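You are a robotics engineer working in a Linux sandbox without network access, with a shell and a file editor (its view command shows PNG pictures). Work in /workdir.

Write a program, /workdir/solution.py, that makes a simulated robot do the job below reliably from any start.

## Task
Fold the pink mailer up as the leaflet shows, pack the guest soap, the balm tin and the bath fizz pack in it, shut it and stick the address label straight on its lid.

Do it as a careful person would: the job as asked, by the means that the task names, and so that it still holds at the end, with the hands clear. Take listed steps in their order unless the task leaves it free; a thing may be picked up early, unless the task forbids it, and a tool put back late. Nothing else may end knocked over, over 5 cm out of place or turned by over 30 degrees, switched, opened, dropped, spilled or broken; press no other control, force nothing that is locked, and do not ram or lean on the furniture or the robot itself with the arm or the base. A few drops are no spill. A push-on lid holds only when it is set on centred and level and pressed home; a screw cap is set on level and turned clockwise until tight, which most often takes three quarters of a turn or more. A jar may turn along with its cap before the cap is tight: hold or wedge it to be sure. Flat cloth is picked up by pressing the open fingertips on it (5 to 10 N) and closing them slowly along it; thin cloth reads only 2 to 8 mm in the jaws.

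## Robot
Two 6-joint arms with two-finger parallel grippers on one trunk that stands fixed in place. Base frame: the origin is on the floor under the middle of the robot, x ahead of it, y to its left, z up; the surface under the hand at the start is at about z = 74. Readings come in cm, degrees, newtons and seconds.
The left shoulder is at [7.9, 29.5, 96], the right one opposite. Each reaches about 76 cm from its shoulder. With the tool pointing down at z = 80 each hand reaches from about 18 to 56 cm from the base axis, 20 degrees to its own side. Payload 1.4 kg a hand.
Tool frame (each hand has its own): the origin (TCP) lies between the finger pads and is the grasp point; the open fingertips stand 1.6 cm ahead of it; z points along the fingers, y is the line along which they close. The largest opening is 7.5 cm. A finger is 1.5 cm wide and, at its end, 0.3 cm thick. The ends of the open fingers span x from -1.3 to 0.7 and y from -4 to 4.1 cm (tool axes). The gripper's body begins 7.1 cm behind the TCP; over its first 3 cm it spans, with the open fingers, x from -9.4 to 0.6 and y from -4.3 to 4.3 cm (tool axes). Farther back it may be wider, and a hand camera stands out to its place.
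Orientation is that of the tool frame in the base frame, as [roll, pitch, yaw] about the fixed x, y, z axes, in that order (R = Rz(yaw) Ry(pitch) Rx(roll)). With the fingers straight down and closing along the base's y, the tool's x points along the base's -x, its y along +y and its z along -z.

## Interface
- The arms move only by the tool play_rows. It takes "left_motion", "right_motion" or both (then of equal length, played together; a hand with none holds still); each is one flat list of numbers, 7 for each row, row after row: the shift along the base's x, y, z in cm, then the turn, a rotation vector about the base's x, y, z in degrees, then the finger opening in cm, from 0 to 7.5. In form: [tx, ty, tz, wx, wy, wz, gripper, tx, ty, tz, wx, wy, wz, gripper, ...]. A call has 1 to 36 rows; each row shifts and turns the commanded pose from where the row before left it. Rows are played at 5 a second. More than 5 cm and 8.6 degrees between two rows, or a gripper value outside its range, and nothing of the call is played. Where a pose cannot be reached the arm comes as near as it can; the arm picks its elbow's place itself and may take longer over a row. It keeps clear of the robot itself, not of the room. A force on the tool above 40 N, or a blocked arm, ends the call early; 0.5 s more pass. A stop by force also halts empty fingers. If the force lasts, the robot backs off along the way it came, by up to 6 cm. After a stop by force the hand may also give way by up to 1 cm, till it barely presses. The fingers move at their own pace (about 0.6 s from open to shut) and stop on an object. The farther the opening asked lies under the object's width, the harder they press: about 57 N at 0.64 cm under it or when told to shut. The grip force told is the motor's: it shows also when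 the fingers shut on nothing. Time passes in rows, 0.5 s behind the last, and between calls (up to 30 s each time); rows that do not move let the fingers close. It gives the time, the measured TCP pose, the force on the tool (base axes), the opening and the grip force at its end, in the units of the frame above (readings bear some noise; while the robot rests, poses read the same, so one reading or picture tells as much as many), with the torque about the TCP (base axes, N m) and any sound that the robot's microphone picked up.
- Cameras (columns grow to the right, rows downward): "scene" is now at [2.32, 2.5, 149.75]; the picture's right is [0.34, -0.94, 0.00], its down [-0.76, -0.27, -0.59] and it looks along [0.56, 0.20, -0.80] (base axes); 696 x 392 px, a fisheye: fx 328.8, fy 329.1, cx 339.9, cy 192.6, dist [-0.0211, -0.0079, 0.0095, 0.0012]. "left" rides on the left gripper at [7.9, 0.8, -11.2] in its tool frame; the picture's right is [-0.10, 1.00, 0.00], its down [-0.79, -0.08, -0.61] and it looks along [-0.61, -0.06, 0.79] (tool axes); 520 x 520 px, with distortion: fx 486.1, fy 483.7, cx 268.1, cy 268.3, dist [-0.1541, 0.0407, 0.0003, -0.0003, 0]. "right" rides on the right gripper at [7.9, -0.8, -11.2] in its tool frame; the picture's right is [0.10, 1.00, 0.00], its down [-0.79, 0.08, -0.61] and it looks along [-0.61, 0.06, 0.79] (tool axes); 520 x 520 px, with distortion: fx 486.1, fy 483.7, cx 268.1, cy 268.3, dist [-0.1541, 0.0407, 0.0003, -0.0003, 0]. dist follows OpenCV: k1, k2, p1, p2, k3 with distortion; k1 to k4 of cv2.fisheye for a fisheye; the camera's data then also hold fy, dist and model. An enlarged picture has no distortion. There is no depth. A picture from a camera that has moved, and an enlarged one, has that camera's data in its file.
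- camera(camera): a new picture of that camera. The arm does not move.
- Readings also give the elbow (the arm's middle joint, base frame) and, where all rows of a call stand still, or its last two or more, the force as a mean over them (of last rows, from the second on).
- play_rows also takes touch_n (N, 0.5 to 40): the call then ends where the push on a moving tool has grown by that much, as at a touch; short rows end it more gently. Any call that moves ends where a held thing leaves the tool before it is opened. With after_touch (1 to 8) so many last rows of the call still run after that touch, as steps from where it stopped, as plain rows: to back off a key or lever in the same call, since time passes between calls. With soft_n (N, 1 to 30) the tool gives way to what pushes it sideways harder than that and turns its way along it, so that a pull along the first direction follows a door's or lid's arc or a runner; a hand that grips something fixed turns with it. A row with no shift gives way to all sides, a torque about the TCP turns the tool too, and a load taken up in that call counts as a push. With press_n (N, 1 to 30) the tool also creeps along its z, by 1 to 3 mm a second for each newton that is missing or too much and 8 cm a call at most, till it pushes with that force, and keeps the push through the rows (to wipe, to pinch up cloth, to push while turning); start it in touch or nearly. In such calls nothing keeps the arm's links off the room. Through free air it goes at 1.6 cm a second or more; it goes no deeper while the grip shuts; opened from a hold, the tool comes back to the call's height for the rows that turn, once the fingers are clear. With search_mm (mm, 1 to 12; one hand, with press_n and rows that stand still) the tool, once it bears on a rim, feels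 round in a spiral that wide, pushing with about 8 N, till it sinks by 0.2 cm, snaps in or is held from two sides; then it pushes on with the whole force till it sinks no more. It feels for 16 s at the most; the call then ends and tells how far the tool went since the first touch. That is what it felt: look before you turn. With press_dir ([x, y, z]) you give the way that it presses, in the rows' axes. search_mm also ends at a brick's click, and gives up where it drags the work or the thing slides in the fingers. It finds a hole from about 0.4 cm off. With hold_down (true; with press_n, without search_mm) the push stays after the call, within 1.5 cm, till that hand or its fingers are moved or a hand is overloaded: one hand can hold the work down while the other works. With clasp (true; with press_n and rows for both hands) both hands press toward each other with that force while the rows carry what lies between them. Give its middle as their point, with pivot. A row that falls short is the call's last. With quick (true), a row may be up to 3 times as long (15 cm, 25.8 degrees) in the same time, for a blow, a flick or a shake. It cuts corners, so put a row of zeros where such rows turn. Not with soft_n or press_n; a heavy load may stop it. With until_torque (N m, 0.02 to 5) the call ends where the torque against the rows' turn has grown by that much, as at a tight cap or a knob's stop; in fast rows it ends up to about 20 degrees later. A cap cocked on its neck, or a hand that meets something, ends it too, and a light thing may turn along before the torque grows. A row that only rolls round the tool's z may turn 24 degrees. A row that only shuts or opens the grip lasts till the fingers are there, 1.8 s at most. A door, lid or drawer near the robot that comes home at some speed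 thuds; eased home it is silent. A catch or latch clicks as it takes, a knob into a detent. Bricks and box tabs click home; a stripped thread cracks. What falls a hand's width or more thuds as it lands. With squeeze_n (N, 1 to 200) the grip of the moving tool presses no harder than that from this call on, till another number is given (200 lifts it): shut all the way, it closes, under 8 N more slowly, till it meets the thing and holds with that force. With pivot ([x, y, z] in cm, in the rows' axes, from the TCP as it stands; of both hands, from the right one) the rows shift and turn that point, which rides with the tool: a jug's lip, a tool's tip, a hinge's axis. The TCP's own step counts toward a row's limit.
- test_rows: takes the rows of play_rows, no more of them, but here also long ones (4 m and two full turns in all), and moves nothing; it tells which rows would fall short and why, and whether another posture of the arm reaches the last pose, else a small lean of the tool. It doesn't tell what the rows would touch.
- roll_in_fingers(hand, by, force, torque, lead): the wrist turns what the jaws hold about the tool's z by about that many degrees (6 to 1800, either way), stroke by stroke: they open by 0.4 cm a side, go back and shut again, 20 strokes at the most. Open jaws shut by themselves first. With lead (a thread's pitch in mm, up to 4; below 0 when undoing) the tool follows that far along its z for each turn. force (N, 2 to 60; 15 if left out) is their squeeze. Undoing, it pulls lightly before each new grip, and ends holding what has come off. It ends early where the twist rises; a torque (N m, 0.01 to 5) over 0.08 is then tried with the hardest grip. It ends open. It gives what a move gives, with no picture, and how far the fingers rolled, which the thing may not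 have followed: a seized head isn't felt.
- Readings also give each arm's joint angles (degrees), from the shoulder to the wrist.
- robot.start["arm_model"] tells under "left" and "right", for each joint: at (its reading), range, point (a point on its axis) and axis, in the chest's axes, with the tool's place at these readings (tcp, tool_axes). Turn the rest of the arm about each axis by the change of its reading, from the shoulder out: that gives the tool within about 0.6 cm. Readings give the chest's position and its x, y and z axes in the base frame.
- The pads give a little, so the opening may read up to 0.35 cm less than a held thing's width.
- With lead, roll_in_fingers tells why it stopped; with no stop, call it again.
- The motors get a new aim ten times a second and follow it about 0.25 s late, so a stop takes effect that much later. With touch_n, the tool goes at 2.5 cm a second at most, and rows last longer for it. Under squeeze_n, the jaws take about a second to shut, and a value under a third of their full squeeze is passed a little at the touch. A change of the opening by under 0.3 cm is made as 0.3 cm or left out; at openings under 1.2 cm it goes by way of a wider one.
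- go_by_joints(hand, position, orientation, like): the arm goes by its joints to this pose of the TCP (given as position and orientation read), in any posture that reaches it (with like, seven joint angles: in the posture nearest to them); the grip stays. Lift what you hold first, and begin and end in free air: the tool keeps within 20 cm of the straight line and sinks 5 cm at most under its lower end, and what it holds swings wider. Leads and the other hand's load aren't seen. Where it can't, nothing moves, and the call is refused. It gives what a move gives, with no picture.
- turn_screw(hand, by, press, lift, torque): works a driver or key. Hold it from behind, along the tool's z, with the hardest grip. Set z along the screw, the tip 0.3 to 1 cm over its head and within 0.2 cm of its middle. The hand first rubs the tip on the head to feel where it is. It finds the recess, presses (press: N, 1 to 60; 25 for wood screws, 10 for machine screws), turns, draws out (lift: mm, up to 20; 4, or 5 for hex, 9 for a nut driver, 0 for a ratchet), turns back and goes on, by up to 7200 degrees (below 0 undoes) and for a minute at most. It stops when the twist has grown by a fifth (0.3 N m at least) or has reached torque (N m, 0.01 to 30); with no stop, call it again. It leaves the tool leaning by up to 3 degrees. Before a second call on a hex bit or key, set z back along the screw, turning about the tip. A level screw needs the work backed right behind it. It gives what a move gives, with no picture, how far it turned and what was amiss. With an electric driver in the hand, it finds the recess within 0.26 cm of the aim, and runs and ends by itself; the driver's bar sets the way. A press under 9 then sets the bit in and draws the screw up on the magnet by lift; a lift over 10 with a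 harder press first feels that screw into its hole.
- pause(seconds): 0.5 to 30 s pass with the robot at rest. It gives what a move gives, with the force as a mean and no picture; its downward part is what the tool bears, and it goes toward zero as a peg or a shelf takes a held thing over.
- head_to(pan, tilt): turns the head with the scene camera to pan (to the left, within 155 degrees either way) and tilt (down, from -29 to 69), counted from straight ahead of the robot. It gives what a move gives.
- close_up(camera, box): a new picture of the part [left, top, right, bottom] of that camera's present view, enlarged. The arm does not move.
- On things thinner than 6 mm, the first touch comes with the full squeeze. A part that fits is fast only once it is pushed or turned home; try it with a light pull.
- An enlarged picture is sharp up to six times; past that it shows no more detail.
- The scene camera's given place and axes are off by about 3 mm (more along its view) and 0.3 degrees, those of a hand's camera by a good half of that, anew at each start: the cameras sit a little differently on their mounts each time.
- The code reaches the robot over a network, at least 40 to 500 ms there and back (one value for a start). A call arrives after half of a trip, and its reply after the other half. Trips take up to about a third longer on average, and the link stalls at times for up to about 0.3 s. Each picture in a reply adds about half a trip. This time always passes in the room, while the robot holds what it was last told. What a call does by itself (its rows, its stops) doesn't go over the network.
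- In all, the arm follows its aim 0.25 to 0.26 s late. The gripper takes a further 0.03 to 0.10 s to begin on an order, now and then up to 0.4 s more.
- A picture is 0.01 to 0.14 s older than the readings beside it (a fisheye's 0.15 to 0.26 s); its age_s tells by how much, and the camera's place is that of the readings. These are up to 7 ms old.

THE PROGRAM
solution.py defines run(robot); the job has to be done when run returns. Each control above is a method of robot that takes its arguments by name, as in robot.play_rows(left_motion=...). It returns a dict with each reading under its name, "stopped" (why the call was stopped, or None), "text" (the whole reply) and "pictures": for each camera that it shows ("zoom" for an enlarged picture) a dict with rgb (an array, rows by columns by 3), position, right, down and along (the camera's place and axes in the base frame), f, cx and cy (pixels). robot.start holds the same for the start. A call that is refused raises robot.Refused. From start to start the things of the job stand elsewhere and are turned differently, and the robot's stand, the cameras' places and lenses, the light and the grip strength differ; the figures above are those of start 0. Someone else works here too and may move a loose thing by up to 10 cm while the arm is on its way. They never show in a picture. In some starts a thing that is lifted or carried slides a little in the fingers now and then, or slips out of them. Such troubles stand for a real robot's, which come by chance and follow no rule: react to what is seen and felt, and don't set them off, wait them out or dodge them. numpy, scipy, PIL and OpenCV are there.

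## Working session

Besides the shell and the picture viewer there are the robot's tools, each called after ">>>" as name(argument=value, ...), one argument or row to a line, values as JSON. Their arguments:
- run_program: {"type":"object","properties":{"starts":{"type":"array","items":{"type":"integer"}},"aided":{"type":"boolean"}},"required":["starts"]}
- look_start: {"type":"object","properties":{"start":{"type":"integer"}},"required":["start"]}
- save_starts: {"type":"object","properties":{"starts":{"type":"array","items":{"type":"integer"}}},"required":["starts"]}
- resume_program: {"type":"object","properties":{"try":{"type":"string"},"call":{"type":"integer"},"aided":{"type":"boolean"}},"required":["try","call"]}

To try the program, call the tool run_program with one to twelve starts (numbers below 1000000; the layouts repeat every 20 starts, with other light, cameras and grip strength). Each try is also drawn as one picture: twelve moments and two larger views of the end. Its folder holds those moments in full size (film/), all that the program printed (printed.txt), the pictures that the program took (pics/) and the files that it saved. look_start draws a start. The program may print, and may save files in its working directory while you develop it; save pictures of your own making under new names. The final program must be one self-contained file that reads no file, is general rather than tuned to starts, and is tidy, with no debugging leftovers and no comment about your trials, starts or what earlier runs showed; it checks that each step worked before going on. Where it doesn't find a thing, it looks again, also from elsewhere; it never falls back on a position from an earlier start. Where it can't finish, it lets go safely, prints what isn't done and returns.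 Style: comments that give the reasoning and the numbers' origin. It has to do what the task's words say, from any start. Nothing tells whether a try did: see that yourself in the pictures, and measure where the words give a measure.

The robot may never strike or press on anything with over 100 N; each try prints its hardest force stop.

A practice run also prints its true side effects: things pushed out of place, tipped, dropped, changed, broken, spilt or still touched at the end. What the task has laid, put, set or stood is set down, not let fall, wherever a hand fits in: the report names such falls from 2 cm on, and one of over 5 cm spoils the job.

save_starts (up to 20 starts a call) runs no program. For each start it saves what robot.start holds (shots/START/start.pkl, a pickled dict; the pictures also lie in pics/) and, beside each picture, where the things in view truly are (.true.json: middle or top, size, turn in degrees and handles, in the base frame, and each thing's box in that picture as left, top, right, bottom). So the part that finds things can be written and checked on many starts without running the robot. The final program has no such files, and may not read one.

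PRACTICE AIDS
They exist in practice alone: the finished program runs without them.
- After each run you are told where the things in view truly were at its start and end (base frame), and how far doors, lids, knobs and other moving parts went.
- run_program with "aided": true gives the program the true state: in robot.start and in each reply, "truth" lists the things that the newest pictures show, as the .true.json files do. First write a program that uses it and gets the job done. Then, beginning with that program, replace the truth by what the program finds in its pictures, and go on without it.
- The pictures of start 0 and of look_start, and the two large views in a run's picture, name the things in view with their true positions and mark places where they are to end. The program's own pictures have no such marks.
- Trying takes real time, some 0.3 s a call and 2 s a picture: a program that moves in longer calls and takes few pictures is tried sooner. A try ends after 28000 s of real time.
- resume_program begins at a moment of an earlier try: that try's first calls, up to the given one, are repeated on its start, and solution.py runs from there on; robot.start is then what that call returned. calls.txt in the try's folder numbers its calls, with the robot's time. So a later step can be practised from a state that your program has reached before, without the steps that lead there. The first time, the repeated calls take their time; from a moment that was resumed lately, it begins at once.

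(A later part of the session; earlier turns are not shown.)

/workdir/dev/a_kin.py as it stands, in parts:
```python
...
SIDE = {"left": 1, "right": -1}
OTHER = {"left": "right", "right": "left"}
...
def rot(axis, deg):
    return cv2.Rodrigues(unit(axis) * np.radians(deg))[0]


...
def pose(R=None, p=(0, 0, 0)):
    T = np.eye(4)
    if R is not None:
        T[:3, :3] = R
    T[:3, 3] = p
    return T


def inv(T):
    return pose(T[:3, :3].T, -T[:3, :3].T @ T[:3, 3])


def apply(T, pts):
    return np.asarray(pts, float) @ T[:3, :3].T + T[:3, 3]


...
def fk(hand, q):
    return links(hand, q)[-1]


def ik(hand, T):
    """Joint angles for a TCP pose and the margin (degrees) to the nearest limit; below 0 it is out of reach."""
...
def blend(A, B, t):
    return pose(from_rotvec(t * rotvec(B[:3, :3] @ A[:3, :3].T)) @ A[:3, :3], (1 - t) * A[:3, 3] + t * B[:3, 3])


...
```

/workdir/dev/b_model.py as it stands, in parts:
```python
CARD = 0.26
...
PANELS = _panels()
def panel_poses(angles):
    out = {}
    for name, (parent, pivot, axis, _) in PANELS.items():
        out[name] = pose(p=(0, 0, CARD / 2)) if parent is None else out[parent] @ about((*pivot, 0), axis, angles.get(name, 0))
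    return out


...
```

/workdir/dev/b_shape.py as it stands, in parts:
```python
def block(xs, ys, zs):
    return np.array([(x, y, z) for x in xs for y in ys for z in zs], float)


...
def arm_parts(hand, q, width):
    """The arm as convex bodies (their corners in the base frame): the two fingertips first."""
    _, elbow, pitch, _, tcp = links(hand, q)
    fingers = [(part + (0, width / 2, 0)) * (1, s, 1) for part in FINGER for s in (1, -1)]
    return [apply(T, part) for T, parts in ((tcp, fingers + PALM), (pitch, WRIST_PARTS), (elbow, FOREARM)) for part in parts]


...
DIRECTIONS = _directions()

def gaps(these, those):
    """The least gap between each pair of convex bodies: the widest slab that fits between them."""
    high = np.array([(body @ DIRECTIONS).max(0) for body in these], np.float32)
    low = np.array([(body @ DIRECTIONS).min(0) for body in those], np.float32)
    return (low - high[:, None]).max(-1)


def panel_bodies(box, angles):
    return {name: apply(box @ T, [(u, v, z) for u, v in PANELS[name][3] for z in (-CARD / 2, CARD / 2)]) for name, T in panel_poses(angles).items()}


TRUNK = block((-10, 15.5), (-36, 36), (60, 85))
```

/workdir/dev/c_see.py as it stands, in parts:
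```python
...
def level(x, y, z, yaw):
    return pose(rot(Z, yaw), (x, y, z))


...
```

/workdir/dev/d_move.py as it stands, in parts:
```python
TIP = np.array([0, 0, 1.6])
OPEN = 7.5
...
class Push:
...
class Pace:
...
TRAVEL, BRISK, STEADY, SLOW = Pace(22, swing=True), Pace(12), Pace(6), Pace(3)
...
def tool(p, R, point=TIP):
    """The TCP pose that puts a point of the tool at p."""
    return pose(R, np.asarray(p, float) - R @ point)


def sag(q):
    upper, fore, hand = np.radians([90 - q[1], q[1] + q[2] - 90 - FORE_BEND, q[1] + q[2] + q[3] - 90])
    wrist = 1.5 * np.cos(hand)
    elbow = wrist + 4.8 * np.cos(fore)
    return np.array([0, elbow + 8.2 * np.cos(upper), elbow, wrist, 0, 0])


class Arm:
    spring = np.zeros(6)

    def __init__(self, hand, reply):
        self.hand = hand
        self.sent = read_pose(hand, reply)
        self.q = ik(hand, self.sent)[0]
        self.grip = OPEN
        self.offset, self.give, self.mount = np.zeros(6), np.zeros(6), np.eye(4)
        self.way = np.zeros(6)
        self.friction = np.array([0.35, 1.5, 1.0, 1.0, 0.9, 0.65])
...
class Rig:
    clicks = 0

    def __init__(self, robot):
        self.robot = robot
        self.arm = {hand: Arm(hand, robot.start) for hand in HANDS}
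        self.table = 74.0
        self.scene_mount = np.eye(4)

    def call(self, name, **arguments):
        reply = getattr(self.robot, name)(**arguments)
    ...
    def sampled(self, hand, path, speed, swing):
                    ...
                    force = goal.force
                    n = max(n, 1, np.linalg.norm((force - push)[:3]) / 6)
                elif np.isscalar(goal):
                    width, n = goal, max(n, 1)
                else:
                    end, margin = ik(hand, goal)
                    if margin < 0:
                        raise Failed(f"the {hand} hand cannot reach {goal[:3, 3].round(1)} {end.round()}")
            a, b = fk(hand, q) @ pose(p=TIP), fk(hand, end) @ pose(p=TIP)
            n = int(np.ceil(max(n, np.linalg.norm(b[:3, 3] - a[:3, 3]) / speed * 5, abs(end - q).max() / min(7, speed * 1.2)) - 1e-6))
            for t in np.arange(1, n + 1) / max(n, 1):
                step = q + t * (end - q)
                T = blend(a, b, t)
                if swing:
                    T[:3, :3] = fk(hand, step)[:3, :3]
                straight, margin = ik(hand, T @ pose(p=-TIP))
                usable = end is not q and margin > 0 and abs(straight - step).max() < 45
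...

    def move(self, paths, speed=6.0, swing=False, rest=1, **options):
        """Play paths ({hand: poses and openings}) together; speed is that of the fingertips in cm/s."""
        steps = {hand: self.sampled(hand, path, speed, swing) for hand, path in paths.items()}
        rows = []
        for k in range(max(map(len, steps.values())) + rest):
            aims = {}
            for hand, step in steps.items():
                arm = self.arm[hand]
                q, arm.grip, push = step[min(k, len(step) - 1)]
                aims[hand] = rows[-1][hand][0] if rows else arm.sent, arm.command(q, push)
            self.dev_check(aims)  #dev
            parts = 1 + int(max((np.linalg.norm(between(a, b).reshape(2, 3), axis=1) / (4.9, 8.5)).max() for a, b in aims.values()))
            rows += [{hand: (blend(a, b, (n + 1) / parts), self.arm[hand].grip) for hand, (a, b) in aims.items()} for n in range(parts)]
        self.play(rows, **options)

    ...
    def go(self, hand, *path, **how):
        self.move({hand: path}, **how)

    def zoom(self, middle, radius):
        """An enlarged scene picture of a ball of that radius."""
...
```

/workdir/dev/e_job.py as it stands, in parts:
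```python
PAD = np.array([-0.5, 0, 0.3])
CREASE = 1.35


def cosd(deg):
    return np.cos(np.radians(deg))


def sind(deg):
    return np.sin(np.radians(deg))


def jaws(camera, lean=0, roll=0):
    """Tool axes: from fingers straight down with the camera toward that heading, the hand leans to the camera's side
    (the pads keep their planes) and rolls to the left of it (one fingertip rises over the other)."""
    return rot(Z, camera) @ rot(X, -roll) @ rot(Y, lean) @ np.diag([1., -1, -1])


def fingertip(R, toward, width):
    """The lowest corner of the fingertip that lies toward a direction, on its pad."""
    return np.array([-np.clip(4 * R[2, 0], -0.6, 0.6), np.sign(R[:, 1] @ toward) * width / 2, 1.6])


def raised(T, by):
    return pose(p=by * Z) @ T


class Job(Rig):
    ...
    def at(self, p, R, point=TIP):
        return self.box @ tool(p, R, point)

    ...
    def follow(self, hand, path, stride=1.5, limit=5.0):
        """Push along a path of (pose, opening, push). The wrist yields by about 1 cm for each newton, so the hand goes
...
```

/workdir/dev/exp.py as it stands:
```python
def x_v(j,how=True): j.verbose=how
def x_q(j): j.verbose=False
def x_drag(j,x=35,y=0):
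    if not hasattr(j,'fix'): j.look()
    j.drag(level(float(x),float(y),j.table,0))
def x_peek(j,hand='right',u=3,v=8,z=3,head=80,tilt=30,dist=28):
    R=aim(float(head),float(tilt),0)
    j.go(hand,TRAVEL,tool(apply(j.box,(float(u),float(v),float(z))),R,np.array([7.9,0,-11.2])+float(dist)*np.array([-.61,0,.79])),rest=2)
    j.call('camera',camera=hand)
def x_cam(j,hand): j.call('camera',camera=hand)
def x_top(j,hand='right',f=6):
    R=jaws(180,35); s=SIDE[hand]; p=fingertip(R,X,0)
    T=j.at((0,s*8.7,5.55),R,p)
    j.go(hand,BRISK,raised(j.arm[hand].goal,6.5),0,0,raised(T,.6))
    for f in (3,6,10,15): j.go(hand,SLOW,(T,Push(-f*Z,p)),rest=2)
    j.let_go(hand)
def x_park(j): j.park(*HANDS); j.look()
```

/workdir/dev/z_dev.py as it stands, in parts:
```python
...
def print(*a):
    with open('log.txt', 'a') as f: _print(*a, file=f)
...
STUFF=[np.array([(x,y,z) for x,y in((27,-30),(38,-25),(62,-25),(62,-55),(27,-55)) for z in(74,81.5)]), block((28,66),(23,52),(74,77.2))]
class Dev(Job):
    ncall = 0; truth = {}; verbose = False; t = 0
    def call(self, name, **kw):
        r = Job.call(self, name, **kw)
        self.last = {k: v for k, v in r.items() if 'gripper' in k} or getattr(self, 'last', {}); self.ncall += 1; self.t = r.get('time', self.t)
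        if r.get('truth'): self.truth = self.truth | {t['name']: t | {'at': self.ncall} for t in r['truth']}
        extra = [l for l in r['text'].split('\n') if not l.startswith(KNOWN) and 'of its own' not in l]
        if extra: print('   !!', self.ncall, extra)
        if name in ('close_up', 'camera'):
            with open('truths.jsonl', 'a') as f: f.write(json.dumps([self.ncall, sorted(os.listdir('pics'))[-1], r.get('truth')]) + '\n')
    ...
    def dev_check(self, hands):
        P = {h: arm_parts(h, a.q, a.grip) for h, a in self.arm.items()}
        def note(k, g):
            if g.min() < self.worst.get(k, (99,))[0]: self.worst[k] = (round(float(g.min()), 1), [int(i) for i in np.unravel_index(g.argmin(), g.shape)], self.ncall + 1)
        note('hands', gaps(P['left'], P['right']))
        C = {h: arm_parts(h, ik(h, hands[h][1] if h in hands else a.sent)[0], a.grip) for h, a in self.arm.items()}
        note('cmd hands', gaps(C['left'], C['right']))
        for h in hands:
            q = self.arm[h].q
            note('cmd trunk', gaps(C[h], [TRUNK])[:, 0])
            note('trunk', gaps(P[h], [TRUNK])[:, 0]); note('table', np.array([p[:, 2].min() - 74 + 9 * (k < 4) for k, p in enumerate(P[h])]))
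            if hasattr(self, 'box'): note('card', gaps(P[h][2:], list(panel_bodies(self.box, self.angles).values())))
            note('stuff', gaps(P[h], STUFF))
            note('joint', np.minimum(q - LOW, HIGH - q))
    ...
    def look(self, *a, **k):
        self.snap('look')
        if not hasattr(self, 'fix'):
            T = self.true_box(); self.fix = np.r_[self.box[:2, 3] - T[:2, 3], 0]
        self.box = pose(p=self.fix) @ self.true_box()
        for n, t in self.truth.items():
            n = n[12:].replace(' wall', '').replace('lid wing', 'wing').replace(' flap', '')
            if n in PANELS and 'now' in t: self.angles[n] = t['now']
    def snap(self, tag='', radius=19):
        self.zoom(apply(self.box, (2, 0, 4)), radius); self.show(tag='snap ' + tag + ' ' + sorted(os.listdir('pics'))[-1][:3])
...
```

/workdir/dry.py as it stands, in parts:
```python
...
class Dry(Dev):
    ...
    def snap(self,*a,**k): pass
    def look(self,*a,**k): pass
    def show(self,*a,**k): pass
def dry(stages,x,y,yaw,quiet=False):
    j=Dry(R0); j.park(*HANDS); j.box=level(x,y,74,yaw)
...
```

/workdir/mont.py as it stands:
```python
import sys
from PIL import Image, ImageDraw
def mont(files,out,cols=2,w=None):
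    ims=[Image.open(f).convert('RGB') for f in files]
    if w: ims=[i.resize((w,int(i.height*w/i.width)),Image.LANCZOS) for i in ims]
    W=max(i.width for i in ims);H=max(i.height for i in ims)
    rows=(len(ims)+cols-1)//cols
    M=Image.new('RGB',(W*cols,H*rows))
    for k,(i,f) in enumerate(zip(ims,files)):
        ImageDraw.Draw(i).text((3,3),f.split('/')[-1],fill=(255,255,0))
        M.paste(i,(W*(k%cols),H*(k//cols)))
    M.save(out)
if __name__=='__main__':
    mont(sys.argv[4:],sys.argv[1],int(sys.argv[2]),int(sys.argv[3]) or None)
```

```bash
cd /workdir && cat dev/a_kin.py | sed -n 1,200p | grep -n "def \|^[A-Z]" ; python3 - <<'E'
p='dev/e_job.py'; s=open(p).read()
s=s.replace("CREASE = 1.35\n",'''CREASE = 1.35
GIFTS = {"bath fizz pack": (7.8, 3.8, 2.4), "guest soap": (6.2, 4.0, 2.2), "balm tin": (4.7, 4.7, 2.1)}
''')
s+='''
    def pack(self, name):
        arm, (_, width, height) = self.arm["left"], GIFTS[name]
        gift = self.find(name)
        round_one = name == "balm tin"
        lean = 25 if round_one else 36

        def grasp(place, heading, roll=0):
            R = jaws(heading, lean, roll)
            return place @ tool((0, 0, 0.55 + 3 * sind(abs(roll))), R, fingertip(R, X, 0))

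        choices = [(heading, roll) for heading in range(0, 360, 20 if round_one else 180) for roll in range(-18, 19, 3)]
        heading, roll = max(choices, key=lambda c: min(8, *(ik("left", raised(grasp(gift, *c), z))[1] for z in (0, 7))) - abs(c[1]) / 3 - abs(ik("left", grasp(gift, *c))[0][5]) / 100)
        T = grasp(gift, heading, roll)
        self.go("left", TRAVEL, (raised(T, 7), OPEN), BRISK, raised(T, 2.5), STEADY, T, rest=2)
        self.go("left", 0, 0, 0, squeeze_n=12)
        v, heading = {"bath fizz pack": (3.6, 180), "guest soap": (-3.5, 180), "balm tin": (0, 90)}[name]
        goal = grasp(self.box @ pose(p=(0.4, v, CARD)), heading)
        self.go("left", STEADY, raised(T, 2), BRISK, raised(T, 7), Pace(15, swing=True), raised(goal, 7), STEADY, raised(goal, 1), SLOW, (goal, Push(-2 * Z)), rest=2)
        self.go("left", (arm.now, Push()), width + 0.7, width + 0.7, STEADY, raised(arm.now, 3), BRISK, raised(arm.now, 8), squeeze_n=200)
        self.look()

    def spread(self):
        R = jaws(180, 36)
        T = self.at((0.4, 0, 1), R, fingertip(R, X, 0))
        self.go("left", BRISK, (raised(T, 7), 0), STEADY, T, *np.linspace(1, 5, 6), 5, 4, BRISK, raised(T, 8))
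        self.look()

    def pack_all(self):
        for name in GIFTS:
            if name == "balm tin":
                self.spread()
            self.pack(name)
'''
open(p,'w').write(s)
p='dev/z_dev.py'; s=open(p).read()
s=s.replace('''    def snap(self''','''    def find(self, name):
        self.zoom((45, 30, 76), 22); t = self.truth[name]
        return level(*(t['centre'][:2] + self.fix[:2]), self.table + .8, t['yaw'])
    def snap(self''')
open(p,'w').write(s)
p='dry.py'; s=open(p).read()
s=s.replace("    def look(self,*a,**k): pass\n","    def look(self,*a,**k): pass\n    def find(self,name): return level(*{'g':(45.3,34.4),'balm':(51.6,29.7)}.get(name[0],(57.8,25)),74.8,-127)\n")
open(p,'w').write(s)
E
./B "x_v pack_all x_park" 074_start11/ck_x_park.pkl
```

```text
8:HANDS = ("left", "right")
9:SIDE = {"left": 1, "right": -1}
10:OTHER = {"left": "right", "right": "left"}
11:X, Y, Z = np.eye(3)
14:def unit(v):
19:def rot(axis, deg):
23:def rotvec(R):
28:def from_rotvec(w):
32:def pose(R=None, p=(0, 0, 0)):
40:def inv(T):
44:def apply(T, pts):
48:def about(point, axis, deg):
53:UPPER, FORE, FORE_BEND, WRIST = 26.4, np.hypot(24.5, 6.0), np.degrees(np.arctan2(6.0, 24.5)), 7.4
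54:TOOL_HOME = np.array([[0., 0, 1], [0, 1, 0], [-1, 0, 0]])
55:TCP_FROM_WRIST = np.array([4.4, 0, 16.63])
56:LOW = np.array([-140., -88, 2, -88, -88, -118])
57:HIGH = np.array([140., 118, 175, 88, 88, 118])
60:def links(hand, q):
69:def fk(hand, q):
73:def ik(hand, T):
93:def read_joints(hand, reply):
98:def read_pose(hand, reply):
102:def between(A, B):
107:def blend(A, B, t):
111:def aim(heading, tilt, roll=0):
116:def jacobian(hand, q, point):
(40.2, -1, 3) x_v t=399 
   pack_all t=446 card=-4.3[9, 4]@191 stuff=-1.8[0, 1]@189
   x_park t=452 card=0.1[2, 4]@192
resume at call 178
```

```bash
cd /workdir && python3 - <<'E'
p='dev/e_job.py'; s=open(p).read()
s=s.replace("Pace(15, swing=True), raised(goal, 7),","Pace(15, swing=True), grasp(self.box @ pose(p=(-1.5, 19, 7.5)), heading), raised(goal, 7),")
s=s.replace('''self.go("left", TRAVEL, (raised(T, 7), OPEN), BRISK''','''self.go("left", TRAVEL, self.at((-3, 19, 9), jaws(170, 30)), (raised(T, 7), OPEN), BRISK''')
open(p,'w').write(s)
E
./B "x_v pack_all x_park" 074_start11/ck_x_park.pkl
```

```text
(40.2, -1, 3) x_v t=399 
   pack_all t=456 card=-4.3[9, 4]@191 stuff=-1.8[0, 1]@189
   x_park t=462 card=0.2[2, 4]@192
resume at call 178
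```

>>> resume_program(
  try="074_start11",
  call=178,
  aided=true,
)

```text
start 11: the program ran to its end; ended at 470 s after 22 calls; force stops 0; side effects: none; picture: runs/075_start11/film.png
truly, at the start (base frame, cm): pink mailer middle [33.3, 1.5, 74.1], turned -95.0 degrees; guest soap middle [45.3, 34.4, 75.9], turned -127.0 degrees; pink mailer inside top [33.7, 1.5, 74.3], turned -95.0 degrees; balm tin middle [51.6, 29.7, 75.8], turned -127.0 degrees; bath fizz pack middle [57.8, 25.0, 76.0], turned -127.0 degrees; address label middle [50.7, -42.9, 81.5], turned -78.0 degrees; pink mailer right outer wall middle [32.3, -9.9, 74.1], turned to -0.0 degrees (shut 90.0, open 0.0); pink mailer right wall top middle [32.1, -12.9, 74.1], turned to 0.0 degrees (shut 90.0, open 0.0); pink mailer right inner wall middle [31.8, -15.8, 74.1], turned to 0.0 degrees (shut 90.0, open 0.0); pink mailer right front ear middle [24.2, -8.7, 74.1], turned to -0.0 degrees (shut 90.0, open 0.0); pink mailer right back ear middle [40.5, -10.1, 74.1], turned to 0.0 degrees (shut 90.0, open 0.0); pink mailer front wall middle [25.1, 2.3, 74.1], turned to -0.0 degrees (shut 90.0, open 0.0); pink mailer back wall middle [41.6, 0.8, 74.1], turned to -0.0 degrees (shut 90.0, open 0.0); pink mailer right lid wing middle [49.0, -9.5, 74.1], turned to 0.0 degrees (shut 90.0, open 0.0); pink mailer lid middle [49.7, 0.1, 74.1], turned to -0.0 degrees (shut 90.0, open 0.0); pink mailer left outer wall middle [34.3, 13.0, 74.1], turned to -0.0 degrees (shut 90.0, open 0.0)
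truly, at the end (base frame, cm): pink mailer middle [43.6, 0.3, 74.1], turned -96.0 degrees; guest soap middle [43.4, -5.0, 75.4], turned 179.0 degrees; pink mailer inside top [44.0, 0.2, 74.3], turned -96.0 degrees; balm tin middle [45.1, -0.6, 75.3], turned 146.0 degrees; bath fizz pack middle [43.8, 5.2, 75.5], turned 173.0 degrees; address label middle [50.7, -42.9, 81.5], turned -78.0 degrees; label feeder middle [54.4, -42.2, 77.7], turned -78.0 degrees; gift board middle [51.6, 29.7, 74.4], turned -127.0 degrees; pink mailer left front ear middle [41.3, 9.1, 76.7], turned to 89.5 degrees (shut 90.0, open 0.0); pink mailer left wall top middle [44.5, 8.8, 79.5], turned to 80.6 degrees (shut 90.0, open 0.0); pink mailer right lid wing middle [48.5, -9.9, 85.1], turned to 0.0 degrees (shut 90.0, open 0.0)
truly, parts that move: pink mailer right outer wall turns from 90 (shut) to 0 (open) degrees: -0 at the start, -1 to 90.5 on the way, 89.5 at the end; pink mailer right wall top turns from 90 (shut) to 0 (open) degrees: 0 at the start, -0.8 to 98.1 on the way, 83.6 at the end; pink mailer right inner wall turns from 90 (shut) to 0 (open) degrees: 0 at the start, -0.7 to 107.3 on the way, 95.5 at the end; pink mailer right front ear turns from 90 (shut) to 0 (open) degrees: -0 at the start, -0 to 89.5 on the way, 89.5 at the end; pink mailer right back ear turns from 90 (shut) to 0 (open) degrees: 0 at the start, 0 to 0 on the way, 0 at the end; pink mailer front wall turns from 90 (shut) to 0 (open) degrees: -0 at the start, -0 to 89.4 on the way, 89.4 at the end; pink mailer back wall turns from 90 (shut) to 0 (open) degrees: -0 at the start, -0 to 89.3 on the way, 89 at the end; pink mailer right lid wing turns from 90 (shut) to 0 (open) degrees: 0 at the start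, 0 to 0 on the way, 0 at the end
```

```bash
cd /workdir && ./L 8 4 300 30 | cut -c1-110
```

```text
runs/075_start11
== x_v done: call 178 t 399.1
180 l[15.4 25.5 2.1] e[0.1 0. 0.4] r[0 0 0] f[ 0. -0. 0.] w7.5/0 box[ 0.7 -0.4 0.1] -2/0 B=89 F~88 LBe=90 LFe=
181 l[15.5 25.6 2. ] e[0.1 0.1 0.3] r[ 0 -1 0] f[-0.3 -0.2 -0.1] w3.7/9
182 l[0.3 3.7 1.5] e[-0.6 0.1 0.3] r[1 1 0] f[ 3.2 -0.9 -6. ] w3.7/9 box[ 0.9 -0.5 0.1] -2/0 B=89 F=89 LBe=90 
183 l[0.3 3.8 9.5] e[0.1 0.1 0. ] r[0 0 0] f[-0.9 0.2 0.9] w4.5/0 box[ 0.8 -0.5 0.1] -2/0 B=89 F=89 LBe=90 LFe
184 snap look 235 box[ 0.8 -0.5 0.1] -2/0 B=89 F=89 LBe=90 LFe=90 Li=99 Lo=90 Lt=80 RBe~91 RFe~90 Ri=96 Ro~90 
186 l[ 1.2 34.8 1.8] e[ 0. -0. 0.1] r[0 0 0] f[ 0. 0.1 -0. ] w7.5/0 box[ 0.5 -0.3 0.1] 0/0 B=89 F=89 LBe=90 LF
187 l[ 1.2 34.9 1.9] e[0. 0.1 0.1] r[0 0 0] f[-0. -0.1 -0.4] w4.0/16
188 l[ 0.4 -3.5 1.6] e[-0.5 -0. 0.4] r[0 0 0] f[ 2.5 -0.8 -5.2] w4.0/16 box[ 0.5 -0.3 0.1] 0/0 B=89 F=89 LBe~9
189 l[ 0.5 -3.6 9.4] e[ 0.1 -0. -0.2] r[0 0 0] f[-0.9 0.4 1. ] w4.8/0 box[ 0.5 -0.3 0.1] 0/0 B=89 F=89 LBe~90 
190 snap look 241 box[ 0.5 -0.3 0.1] 0/0 B=89 F=89 LBe~90 LFe~90 Li=99 Lo~90 Lt=80 RBe~91 RFe=90 Ri=96 Ro=90 R
191 l[ 1. -0.1 9.4] e[ 0.1 -0.1 0. ] r[0 0 0] f[-0. -0. 0.2] w4.0/0 box[ 0.6 -0.2 0.1] 0/0 B=89 F=89 LBe~90 LF
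192 snap look 244 box[ 0.6 -0.2 0.1] 0/0 B=89 F=89 LBe~90 LFe~90 Li=99 Lo~90 Lt=80 RBe~91 RFe~90 Ri=96 Ro=90 R
194 l[ 7.8 30. 1.7] e[-0.1 0.1 0.1] r[0 0 0] f[ 0.1 -0.2 -0.3] w7.5/0 box[ 0.5 -0.3 0.1] 0/0 B=89 F=89 LBe=90 
195 l[ 7.8 30. 1.7] e[-0.1 0.1 0.1] r[0 0 0] f[-0.2 -0.2 0. ] w4.6/15
   !! 196 ['the left forearm leant on something, up to 8 N']
196 l[ 1.9 -1.7 3.7] e[ 1.5 -1.2 2.6] r[-2 -4 0] f[ 0.6 -0.6 -7.4] w4.6/14 box[ 0.6 -0.3 0.5] -1/4 B=89 F=89 L
   !! 197 ['the left forearm leant on something, up to 8 N']
197 l[ 1.9 -1.6 11.2] e[-0. 0.1 -0.4] r[0 0 0] f[-1. 0.8 2.1] w5.4/0 box[ 1.4 -0.2 0.1] -3/0 B=89 F=89 LBe=90 
198 snap look 250 box[ 1.4 -0.2 0.1] -3/0 B=89 F=89 LBe~90 LFe~90 Li~99 Lo~90 Lt=81 RBe~91 RFe~90 Ri=96 Ro=90 
== pack_all done: call 198 t 462.9
199 l[-22.9 43.1 22.2] e[-0.1 -0.1 -0.3] r[0 0 0] f[0.1 0. 2.6] w5.4/0 box[ 0.5 -0.3 0.1] 0/0 B~89 F~89 LBe~90
200 snap look 253 box[ 0.5 -0.3 0.1] 0/0 B~89 F~89 LBe~90 LFe=90 Li~99 Lo~90 Lt=81 RBe~91 RFe~90 Ri~96 Ro~90 R
== x_park done: call 200 t 469.4
```

View /workdir/pics/m.png

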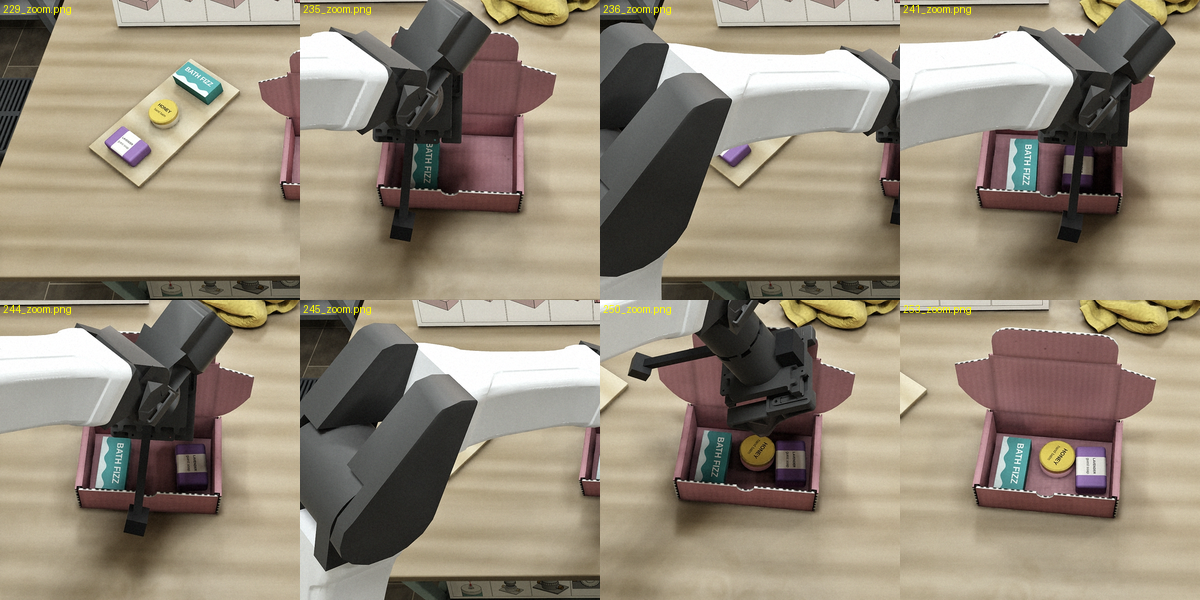

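```bash
cd /workdir && sed -i "s/gaps(P\[h\]\[2:\], list(panel_bodies(self.box, self.angles).values())))/gaps(P[h], list(panel_bodies(self.box, self.angles).values())) + 9 * (np.arange(len(P[h])) < 2)[:, None])/" dev/z_dev.py && cat > /tmp/t.py <<'E'
import sys; sys.argv=['x']
exec(open('/workdir/dry.py').read().split("if __name__")[0])
A=dict.fromkeys(PANELS,90.);A.update({'lid':0,'tuck':0,'left wing':0,'right wing':0,'front':89,'back':89})
out=[]
for h in (90,100,110,120,130,150,165,180):
 best=[]
 for l in (20,25,30,36,42):
  for r in (0,4,8):
   for u in (-2,-1,-.5,0,.5,1):
    g=[]
    for box in (level(42,0,74,0),level(36,5,74,0)):
        R=jaws(h,l,r); q,m=ik('left',box@tool((u,0,1.0),R,fingertip(R,X,0))); P=arm_parts('left',q,5.3)
        G=gaps(P,list(panel_bodies(box,A).values())).min(0)
        N=gaps(P,[apply(box,block((-3.5,4.3),(3.1,6.9),(0,2.66))),apply(box,block((-1.1,5.1),(-7,-3),(0,2.46)))]).min(0)
        g.append([G[1],G[[3,4,10]].min(),*N])
    g=np.min(g,0); best.append((min(g[0]+.2,g[1]-.6,g[2]+.2,g[3]+.2).round(2),h,l,r,u,list(g.round(1))))
 print(*[f'{b[0]:.2f} {b[1:5]} {np.array(b[5])}' for b in sorted(best)[::-1][:2]])
E
python3 /tmp/t.py
```

```text
-0.66 (90, 20, 8, -1) [-0.9  0.3  2.3  1.2] -0.72 (90, 20, 8, -2) [-0.9  1.4  2.3  1.3]
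-0.47 (100, 36, 8, 0) [-0.6  0.1  1.3  2.1] -0.53 (100, 42, 8, 0) [-0.7  0.4  1.   2.2]
-0.23 (110, 36, 8, 0.5) [-0.4  0.6  0.9  1.2] -0.26 (110, 42, 8, 1) [-0.5  0.6  0.7  1.1]
-0.47 (120, 36, 8, 0.5) [-0.6  0.1  0.6  0.7] -0.53 (120, 42, 8, 1) [-0.7  0.3  0.4  0.6]
-0.53 (130, 42, 8, 1) [-0.7  0.2  0.1  0.1] -0.61 (130, 42, 4, 0.5) [-0.6 -0.  -0.1  0.3]
-0.24 (150, 42, 4, 0.5) [-0.4  0.4 -0.3 -0.3] -0.27 (150, 42, 8, 1) [-0.5  0.3 -0.1 -0.4]
-0.20 (165, 36, 4, -0.5) [ 0.1  0.7 -0.4 -0.4] -0.20 (165, 36, 4, -1) [-0.2  1.2 -0.3 -0.4]
-0.03 (180, 36, 4, -2) [ 0.   3.1 -0.1 -0.2] -0.03 (180, 36, 0, -2) [ 0.   3.1 -0.2 -0.1]
```

```bash
cd /workdir && python3 - <<'E'
p='dev/e_job.py'; s=open(p).read()
i=s.index("    def pack(self, name):")
s=s[:i]+'''    def pack(self, name):
        arm, (_, width, height) = self.arm["left"], GIFTS[name]
        gift = self.find(name)
        u, v, ahead, lean = {"bath fizz pack": (0.6, 3.6, 0.4, 36), "guest soap": (1.9, -3.5, 1.5, 36), "balm tin": (-1.8, -0.2, 0, 28)}[name]

        def grasp(place, turn=0, roll=0):
            R = jaws(180, lean, roll)
            return place @ pose(rot(Z, turn)) @ tool((-ahead, 0, 0.55 + 3 * sind(abs(roll))), R, fingertip(R, X, 0))

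        choices = [(turn, roll) for turn in range(0, 360, 20 if name == "balm tin" else 180) for roll in range(-18, 19, 3)]
        T = grasp(gift, *max(choices, key=lambda c: min(8, *(ik("left", raised(grasp(gift, *c), z))[1] for z in (0, 7))) - abs(c[1]) / 3 - abs(ik("left", grasp(gift, *c))[0][5]) / 100))
        beside = grasp(self.box @ pose(p=(-2, 19, 7.5)))
        self.go("left", TRAVEL, beside, (raised(T, 7), OPEN), BRISK, raised(T, 2.5), STEADY, T, rest=2)
        self.go("left", 0, 0, 0, squeeze_n=12)
        goal = grasp(self.box @ pose(p=(u, v, CARD)))
        self.go("left", STEADY, raised(T, 2), BRISK, raised(T, 7), Pace(15, swing=True), beside, raised(goal, 7), STEADY, raised(goal, 1), SLOW, (goal, Push(-Z)), rest=2)
        self.go("left", (arm.now, Push()), width + 0.5, width + 0.5, STEADY, raised(arm.now, 3), BRISK, raised(arm.now, 8), squeeze_n=200)
        self.look()

    def spread(self):
        R = jaws(180, 40)
        T = self.at((0.8, 0, 1), R, fingertip(R, X, 0))
        self.go("left", BRISK, (raised(T, 7), 0), STEADY, T, *np.linspace(1, 5.2, 6), 5.2, 4, BRISK, raised(T, 8))
        self.look()

    def pack_all(self):
        for name in GIFTS:
            if name == "balm tin":
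                self.spread()
            self.pack(name)

    def fold_wing(self, hand):
        s = SIDE[hand]
        hinge = apply(panel_poses(self.angles)["lid"], (17.2, s * 7.7, 0))

        def step(angle, heading, width, bend):
            R = jaws(s * heading, 52)
            point = fingertip(R, -X, width)
            spoke, across = np.array([-sind(angle), s * cosd(angle), 0]), np.array([-cosd(angle), -s * sind(angle), 0])
            push = Push(self.box[:3, :3] @ across * np.interp(angle, (-20, 20), (0, 4)), point)
            return self.at(hinge + 3.1 * spoke - 0.5 * across - bend * X, R, point), width, push

        marks = np.array([(-45, 125, 2, 0), (-10, 125, 2, 0.5), (45, 120, 3, 1), (90, 105, 4.2, 0.3), (125, 95, 3.8, 0), (150, 90, 2.6, 0)])
        first = step(*marks[0])
        self.go(hand, TRAVEL, (self.box @ pose(p=(1, 7 * s, 3)) @ inv(self.box) @ first[0], 2), STEADY, first)
        self.follow(hand, [step(*(a + t * (b - a))) for a, b in zip(marks, marks[1:]) for t in np.linspace(0.125, 1, 8)], stride=2, limit=2)
        T, width, _ = step(170, 90, 0.9, 0)
        self.go(hand, SLOW, (T, width, Push()), width, width)
        self.go(hand, (step(125, 90, 4.2, 0)[0], 4.2), step(70, 90, 4.2, 0)[0], BRISK, self.box @ pose(p=(0, 6 * s, 3)) @ inv(self.box) @ step(70, 90, 4.2, 0)[0])
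        self.angles[hand + " wing"] = 90
        self.look()
'''
open(p,'w').write(s)
E
./B "pack_all x_park x_v hold_wall:right x_v:own fold_wing:left" 074_start11/ck_x_park.pkl
```

```text
resume at call 178<string>:16: RuntimeWarning: invalid value encountered in divide
numpy/linalg/_linalg.py:2431: RuntimeWarning: invalid value encountered in det
  r = _umath_linalg.det(a, signature=signature)
Traceback (most recent call last):
  File "/workdir/dry.py", line 32, in <module>
    for k in range(0,len(a),3): dry(sys.argv[1],*a[k:k+3])
                                ~~~^^^^^^^^^^^^^^^^^^^^^^^
  File "/workdir/dry.py", line 24, in dry
    try: globals()[name](j,*args) if name.startswith('x_') else getattr(j,name)(*args)
                                                                ~~~~~~~~~~~~~~~^^^^^^^
  File "<string>", line 923, in fold_wing
  File "<string>", line 684, in follow
  File "<string>", line 516, in go
  File "<string>", line 480, in move
  File "<string>", line 480, in <genexpr>
  File "<string>", line 104, in between
  File "<string>", line 25, in rotvec
  File "scipy/spatial/transform/_rotation.pyx", line 1159, in scipy.spatial.transform._rotation.Rotation.from_matrix
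numpy.linalg.LinAlgError: SVD did not converge
```

```bash
cd /workdir && sed -i 's/np.interp(angle, (-20, 20), (0, 4))/np.interp(angle, (-20, 20), (0.5, 4))/' dev/e_job.py && ./B "pack_all x_park x_v hold_wall:right x_v:own fold_wing:left" 074_start11/ck_x_park.pkl 2>&1 | tail -9
```

```text
(40.2, -1, 3) pack_all t=455 card=-1.8[9, 10]@181 stuff=-1.8[0, 1]@189
   x_park t=458 
   x_v t=458 
   hold_wall:right t=464 cmd trunk=4.4[9]@194 card=-0.7[3, 11]@193
   x_v:own t=464 
   fold_wing:left t=487 card=-1.0[3, 10]@196
resume at call 178
```

```bash
cd /workdir && python3 - <<'E'
p='dev/d_move.py'; s=open(p).read()
old=s[s.index("            a, b = fk(hand, q) @ pose(p=TIP)"):s.index("    def move(self")]
new='''            if swing and end is not q:
                corners = self.route(hand, q, end, max(grip, width))
                line = np.concatenate([np.linspace(a, b, rows_needed(hand, a, b, speed) + 1)[1:] for a, b in zip(corners, corners[1:])])
            else:
                line = straight(hand, q, end, max(int(np.ceil(n)), rows_needed(hand, q, end, speed)))
            for k, step in enumerate(line):
                t = (k + 1) / len(line)
                out.append((step, grip + t * (width - grip), push + t * (force - push)))
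            q, grip, push = end, width, force
        return out

    def obstacles(self, hand):
        other = self.arm[OTHER[hand]]
        card = list(panel_bodies(self.box, self.angles).values()) if self.box is not None else []
        return [TRUNK, block((0, 99), (-99, 99), (60, self.table)), *card, *self.things.values(), *arm_parts(other.hand, other.q, other.grip)]

    def route(self, hand, start, end, width):
        """Corners of a way through free air, in joint angles: the direct one, or ever wider detours till one is clear."""
        fences, rng = Fences(self.obstacles(hand)), np.random.default_rng(0)

        def room(q):
            return fences.gaps(arm_parts(hand, q, width) + [apply(fk(hand, q), body) for body in self.arm[hand].carried])

        needed, best = np.minimum(2, np.minimum(room(start), room(end))) - 0.3, (-np.inf, None)
        for spread in np.r_[0, np.linspace(2, 14, 150)]:
            corners = [start, end]
            for t in sorted(rng.random(2)) if spread else ():
                via, margin = ik(hand, pose(p=spread * (rng.normal(size=3) * 0.6 + 0.5 * Z)) @ fk(hand, start + t * (end - start)))
                corners[-1:] = [via, end] if margin > 2 else [end]
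            worst = np.inf
            for q in rng.permutation(np.concatenate([np.linspace(a, b, rows_needed(hand, a, b, 9) + 2) for a, b in zip(corners, corners[1:])])):
                worst = min(worst, (room(q) - needed).min())
                if worst < best[0]:
                    break
            else:
                best = worst, corners
                if worst >= 0:
                    break
        if spread: print('   route', hand, round(spread, 1), round(best[0], 1))  #dev
        return best[1]

'''
s=s.replace(old,new)
s=s.replace('''def sag(q):''','''def rows_needed(hand, a, b, speed):
    """At 5 rows a second, for fingertips that go at that speed (cm/s); no joint turns by more than 7 degrees a row."""
    way = np.linalg.norm(apply(fk(hand, b), TIP) - apply(fk(hand, a), TIP))
    return int(np.ceil(max(way / speed * 5, abs(b - a).max() / min(7, speed * 1.2)) - 1e-6))


def straight(hand, start, end, count):
    """Joint angles that take the fingertips along a straight line."""
    a, b = (fk(hand, q) @ pose(p=TIP) for q in (start, end))
    line = np.linspace(start, end, count + 1)[1:]
    for k in range(count - 1):
        q, margin = ik(hand, blend(a, b, (k + 1) / count) @ pose(p=-TIP))
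        if margin > 0 and abs(q - line[k]).max() < 45:
            line[k] = q
    return line


def sag(q):''')
s=s.replace("    spring = np.zeros(6)\n","    spring, carried = np.zeros(6), ()\n").replace("    clicks = 0\n","    clicks, box, things = 0, None, {}\n")
open(p,'w').write(s)
p='dev/b_shape.py'; s=open(p).read()
old=s[s.index("def gaps(these"):s.index("def panel_bodies")]
s=s.replace(old,'''class Fences:
    """Convex bodies to keep clear of."""

    def __init__(self, bodies):
        self.low = np.array([(body @ DIRECTIONS).min(0) for body in bodies], np.float32)

    def gaps(self, bodies):
        """The gap from each of these bodies to each fence: the widest slab that fits between the two."""
        high = np.array([(body @ DIRECTIONS).max(0) for body in bodies], np.float32)
        return (self.low - high[:, None]).max(-1)


''')
open(p,'w').write(s)
p='dev/z_dev.py'; s=open(p).read()
s=s.replace("class Dev(Job):\n","gaps=lambda a,b: Fences(b).gaps(a)\nclass Dev(Job):\n").replace("if hasattr(self, 'box'): note","if self.box is not None: note")
open(p,'w').write(s)
p='dev/e_job.py'; s=open(p).read()
s=s.replace("        beside = grasp(self.box @ pose(p=(-2, 19, 7.5)))\n","").replace("TRAVEL, beside, ","TRAVEL, ").replace("swing=True), beside, ","swing=True), ")
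s=s.replace("""        goal = grasp(self.box @ pose(p=(u, v, CARD)))
""","""        arm.carried = [apply(inv(T) @ gift, block((-length / 2, length / 2), (-width / 2, width / 2), (0, height)))]
        goal = grasp(self.box @ pose(p=(u, v, CARD)))
""").replace("arm, (_, width, height)","arm, (length, width, height)").replace("squeeze_n=200)\n","squeeze_n=200)\n        arm.carried = ()\n")
open(p,'w').write(s)
E
time ./B "pack_all x_park x_v hold_wall:right x_v:own fold_wing:left" 074_start11/ck_x_park.pkl 2>&1 | tail -19
```

```text
   route left 14.0 -0.3
   route left 4.0 0.3
   route left 12.1 0.3
   route left 10.9 0.3
   route left 11.7 0.3
   route left 4.5 0.0
   route right 3.7 0.3
(40.2, -1, 3) pack_all t=455 card=-1.8[9, 10]@181 stuff=-1.8[0, 1]@189
   x_park t=459 
   x_v t=459 
   hold_wall:right t=465 card=-0.7[3, 11]@194
   x_v:own t=465 
   fold_wing:left t=488 card=-1.0[3, 10]@197
resume at call 178
real	0m5.561s
user	0m5.897s
sys	0m0.107s
```

```bash
cd /workdir && cat >> dev/e_job.py <<'E'

    def shift(self, hand, x, y, yaw=0):
        """The hand that holds a wall sets the box elsewhere."""
        arm, place = self.arm[hand], level(float(x), float(y), self.table, float(yaw))
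        T = place @ inv(self.box) @ arm.goal
        self.go(hand, (raised(arm.goal, 0.5), Push()), BRISK, raised(T, 0.5), STEADY, T, Push(-12 * Z, PAD))
        self.box = place
        self.look()
E
./B "shift:right:40:-4 leave:right x_park pack_all x_park x_v hold_wall:right x_v:own fold_wing:left" 074_start11/ck_roll_side_left.pkl 2>&1 | tail -19
```

```text
   route right 2.1 0.3
   route left 13.8 0.3
   route left 8.3 0.3
   route left 9.4 0.3
   route left 12.7 0.3
   route left 14.0 -0.4
   route left 3.1 0.3
   route right 4.8 0.2
(40.2, -1, 3) shift:right:40:-4 t=396 cmd trunk=2.7[9]@176 card=-1.2[3, 11]@176
   leave:right t=398 card=-1.0[3, 11]@177
   x_park t=402 
   pack_all t=460 card=-1.3[2, 6]@182 stuff=-1.8[0, 1]@189
   x_park t=464 
   x_v t=464 
   hold_wall:right t=470 cmd trunk=2.6[9]@195 card=-0.5[2, 13]@195
   x_v:own t=470 
   fold_wing:left t=493 card=-1.0[3, 10]@197
resume at call 175
```

>>> resume_program(
  try="074_start11",
  call=175,
  aided=true,
)

```text
start 11: the program ran to its end; ended at 496 s after 49 calls; force stops 0; side effects: gift box right side is still touched; gift box right inner is still touched; picture: runs/076_start11/film.png
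truly, at the start (base frame, cm): pink mailer middle [33.3, 1.5, 74.1], turned -95.0 degrees; guest soap middle [45.3, 34.4, 75.9], turned -127.0 degrees; pink mailer inside top [33.7, 1.5, 74.3], turned -95.0 degrees; balm tin middle [51.6, 29.7, 75.8], turned -127.0 degrees; bath fizz pack middle [57.8, 25.0, 76.0], turned -127.0 degrees; address label middle [50.7, -42.9, 81.5], turned -78.0 degrees; pink mailer right outer wall middle [32.3, -9.9, 74.1], turned to -0.0 degrees (shut 90.0, open 0.0); pink mailer right wall top middle [32.1, -12.9, 74.1], turned to 0.0 degrees (shut 90.0, open 0.0); pink mailer right inner wall middle [31.8, -15.8, 74.1], turned to 0.0 degrees (shut 90.0, open 0.0); pink mailer right front ear middle [24.2, -8.7, 74.1], turned to -0.0 degrees (shut 90.0, open 0.0); pink mailer right back ear middle [40.5, -10.1, 74.1], turned to 0.0 degrees (shut 90.0, open 0.0); pink mailer front wall middle [25.1, 2.3, 74.1], turned to -0.0 degrees (shut 90.0, open 0.0); pink mailer back wall middle [41.6, 0.8, 74.1], turned to -0.0 degrees (shut 90.0, open 0.0); pink mailer right lid wing middle [49.0, -9.5, 74.1], turned to 0.0 degrees (shut 90.0, open 0.0); pink mailer lid middle [49.7, 0.1, 74.1], turned to -0.0 degrees (shut 90.0, open 0.0); pink mailer left outer wall middle [34.3, 13.0, 74.1], turned to -0.0 degrees (shut 90.0, open 0.0)
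truly, at the end (base frame, cm): pink mailer middle [42.8, -2.4, 74.3], turned -92.0 degrees; guest soap middle [44.9, -8.0, 75.5], turned 177.0 degrees; pink mailer inside top [43.2, -2.4, 74.5], turned -92.0 degrees; balm tin middle [40.4, -2.9, 75.5], turned -123.0 degrees; bath fizz pack middle [44.0, 2.1, 75.8], turned 171.0 degrees; address label middle [50.7, -42.9, 81.5], turned -78.0 degrees; pink mailer right inner wall middle [42.5, -10.6, 76.9], turned to 96.2 degrees (shut 90.0, open 0.0); pink mailer right front ear middle [39.3, -10.9, 76.7], turned to 89.5 degrees (shut 90.0, open 0.0); pink mailer right outer wall middle [42.5, -11.3, 76.8], turned to 89.6 degrees (shut 90.0, open 0.0); pink mailer right wall top middle [42.5, -11.0, 79.5], turned to 84.3 degrees (shut 90.0, open 0.0); pink mailer left lid wing middle [46.9, 6.6, 85.2], turned to 33.5 degrees (shut 90.0, open 0.0); pink mailer front wall middle [37.1, -2.3, 76.9], turned to 89.4 degrees (shut 90.0, open 0.0); pink mailer right lid wing middle [47.4, -12.4, 85.0], turned to 0.0 degrees (shut 90.0, open 0.0); pink mailer back wall middle [48.4, -2.6, 77.0], turned to 91.2 degrees (shut 90.0, open 0.0); pink mailer left wall top middle [43.0, 6.0, 79.8], turned to 83.3 degrees (shut 90.0, open 0.0); pink mailer lid middle [47.7, -2.8, 85.1], turned to 5.2 degrees (shut 90.0, open 0.0)
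truly, parts that move: pink mailer right outer wall turns from 90 (shut) to 0 (open) degrees: -0 at the start, -1 to 90.5 on the way, 89.6 at the end; pink mailer right wall top turns from 90 (shut) to 0 (open) degrees: 0 at the start, -0.8 to 98.1 on the way, 84.3 at the end; pink mailer right inner wall turns from 90 (shut) to 0 (open) degrees: 0 at the start, -0.7 to 107.3 on the way, 96.2 at the end; pink mailer right front ear turns from 90 (shut) to 0 (open) degrees: -0 at the start, -0 to 89.9 on the way, 89.5 at the end; pink mailer right back ear turns from 90 (shut) to 0 (open) degrees: 0 at the start, 0 to 89.9 on the way, 89.5 at the end; pink mailer front wall turns from 90 (shut) to 0 (open) degrees: -0 at the start, -0 to 89.4 on the way, 89.4 at the end; pink mailer back wall turns from 90 (shut) to 0 (open) degrees: -0 at the start, -0 to 91.2 on the way, 91.2 at the end; pink mailer right lid wing turns from 90 (shut) to 0 (open) degrees: 0 at the start, 0 to 0 on the way, 0 at the end
```

```bash
cd /workdir && cat > L <<'E'
#!/bin/bash
# L [n pics] [cols] [width] [lines] [regex of angles to hide] : log of the last run and a montage of its last pictures
cd /workdir; d=$(ls -d runs/* | sort -V | tail -1); echo $d; sed -E "s/ (${5:-NONE})[=~]-?[0-9]+//g" $d/log.txt | cut -c1-230 | tail -${4:-70}
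python3 mont.py pics/m.png ${2:-3} ${3:-440} $(ls $d/pics/*.png | sort -V | tail -${1:-6})
E
./L 12 4 300 45 '[BF]|[LR]([BF]e|[iot])'
```

```text
runs/076_start11
182 l[18.4 28.1 2.1] e[ 0.1 -0.2 0.4] r[0 0 0] f[ 0.2 0.4 -0.9] w7.5/0 box[ 0.4 -0.4 0.1] 0/0
183 l[18.4 28.3 1.8] e[ 0. -0.1 0.1] r[0 0 0] f[-0.3 0.1 -0.3] w3.7/9
   route left 11.5 0.2
184 l[-0.6 21. 16.1] e[-1.3 17.4 15. ] r[ 0 1 23] f[-3.5 1.9 7.3] w3.7/10 box[ 0.4 -0.4 0.1] 0/0
185 l[0.1 3.9 1.4] e[-0.6 0.3 0.2] r[ 1 1 -1] f[ 1.6 -0.7 -2.4] w3.7/9 box[ 0.4 -0.4 0.1] 0/0
186 l[0.1 3.9 9.4] e[-0. -0. -0.] r[ 0 0 -1] f[-0.5 0.3 0.8] w4.2/0 box[ 0.3 -0.2 0.1] -1/0
187 snap look 238 box[ 0.3 -0.2 0.1] -1/0
   route left 5.1 0.2
189 l[ 4.7 37.1 1.6] e[-0.1 0.2 -0.1] r[0 0 0] f[-0.9 -0.7 1.9] w7.3/0 box[ 0.4 -0.4 0.1] 0/0
190 l[ 4.6 37.2 1.5] e[-0.2 0.2 -0.2] r[0 0 0] f[-1.1 -1. 2.6] w4.0/14
   route left 9.4 0.3
191 l[ 0.5 -3.2 1.3] e[-0.4 0.3 0.2] r[ 1 1 -1] f[ 0.9 -0.5 -1.7] w4.0/15 box[ 0.4 -0.4 0.1] 0/0
192 l[ 0.4 -3. 8.9] e[-0. 0.2 -0.4] r[0 0 0] f[-1.4 0.7 2.3] w4.5/0 box[ 0.4 -0.4 0.1] 0/0
193 snap look 244 box[ 0.4 -0.4 0.1] 0/0
194 l[1.5 0.2 9.3] e[ 0.2 0.2 -0. ] r[ 0 -1 0] f[-0.9 0.2 0.4] w4.0/0 box[ 0.4 -0.2 0.1] 0/0
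195 snap look 247 box[ 0.4 -0.2 0.1] 0/0
   route left 7.3 0.3
197 l[12.3 33.1 1.7] e[0. 0.3 0. ] r[0 0 0] f[ 0.2 -0.5 -0.5] w7.5/0 box[ 0.4 -0.4 0.1] 0/0
198 l[12.3 33.1 1.7] e[0.1 0.3 0.1] r[0 0 0] f[ 0.1 -0.4 -0.5] w4.6/12
   route left 10.1 0.3
199 l[-1.5 -0.1 1.4] e[-0.2 0.1 0.3] r[0 0 0] f[ 1.2 -0.7 -3.3] w4.6/12 box[ 0.4 -0.4 0.1] 0/0
200 l[-1.4 -0.1 9.2] e[ 0.1 0. -0.2] r[0 0 0] f[-0.3 0. 0.2] w5.2/0 box[ 0.4 -0.4 0.1] 0/0
201 snap look 253 box[ 0.4 -0.4 0.1] 0/0
== pack_all done: call 201 t 466.8
   route left 3.1 0.3
202 l[-14.5 48.9 22.4] e[-0. 0.1 -0. ] r[0 0 0] f[ 0. -0.2 0.4] w5.2/0 box[ 0.4 -0.4 0.1] 0/0
203 snap look 255 box[ 0.4 -0.4 0.1] 0/0
== x_park done: call 203 t 471.4
== x_v done: call 203 t 471.4
   route right 4.8 0.1
204 r[ 1.8 -7.4 3. ] e[1.4 1. 1.5] r[ 2 -4 -1] f[ 3.3 0.4 -8.5] w0.9/55 box[2.9 0.8 0.4] 0/2
205 r[ 1.1 -7.6 4. ] e[1.1 0.9 1.2] r[ 2 -3 0] f[ 3.3 0.5 -18.8] w0.9/55
== hold_wall_right done: call 205 t 478.5
== x_v_own done: call 205 t 478.5
207 l[10.5 12.4 12.6] e[2.1 2.8 0.9] r[ 3 -4 5] f[ 1.1 -7.5 -5.4] w1.9/0 box[3.1 0.7 0.4] -1/1 Lw=-6
209 l[10.5 12.3 12.5] e[2.3 2.6 0.9] r[ 3 -4 5] f[-0.5 -5.9 -3.6] w1.9/0 box[3.1 0.7 0.4] -1/1 Lw=-4
211 l[ 7.8 12.2 12.3] e[1.5 1.5 0.6] r[ 1 -2 3] f[ 0.1 -5.4 -4.8] w1.9/0 box[3.1 0.7 0.4] -1/1 Lw=13
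213 l[ 3.8 11. 11.1] e[-0.9 0.2 -0.6] r[0 2 0] f[-3.3 -2.6 -1.8] w2.5/0 box[3.1 0.7 0.3] -1/1 Lw=51
215 l[ 2. 8.2 12. ] e[-0.5 -0.9 0.3] r[-2 0 0] f[-2.2 -0.3 1.6] w3.8/0 box[3. 0.7 0.5] -1/2 Lw=81
217 l[ 5. 5.5 12.7] e[ 1.9 -0.7 1. ] r[-1 -5 1] f[-1.8 1.1 1.4] w3.8/1 box[3.5 0.4 0.5] -3/2 Lw=44 Lid=5
219 l[ 5.5 4.9 12.4] e[ 1.6 -0.4 0.8] r[-1 -5 0] f[-1.2 0.8 0. ] w2.6/0 box[3.4 0.4 0.4] -3/2 Lw=44 Lid=6
221 l[ 7. 4.4 13. ] e[1.8 0.1 0.8] r[-1 -5 1] f[-2.8 0.5 -0.5] w0.8/0 box[3.4 0.4 0.4] -2/1 Lw=33 Lid=9
223 l[ 5.2 15. 15. ] e[ 0. 0.1 -0.1] r[0 0 0] f[-0.3 -0.5 -0.8] w4.2/0 box[3.3 0.4 0.3] -2/1 Lw=34 Lid=5
224 snap look 277 box[3.3 0.4 0.3] -2/1 Lw=34 Lid=5
== fold_wing_left done: call 224 t 495.5
```

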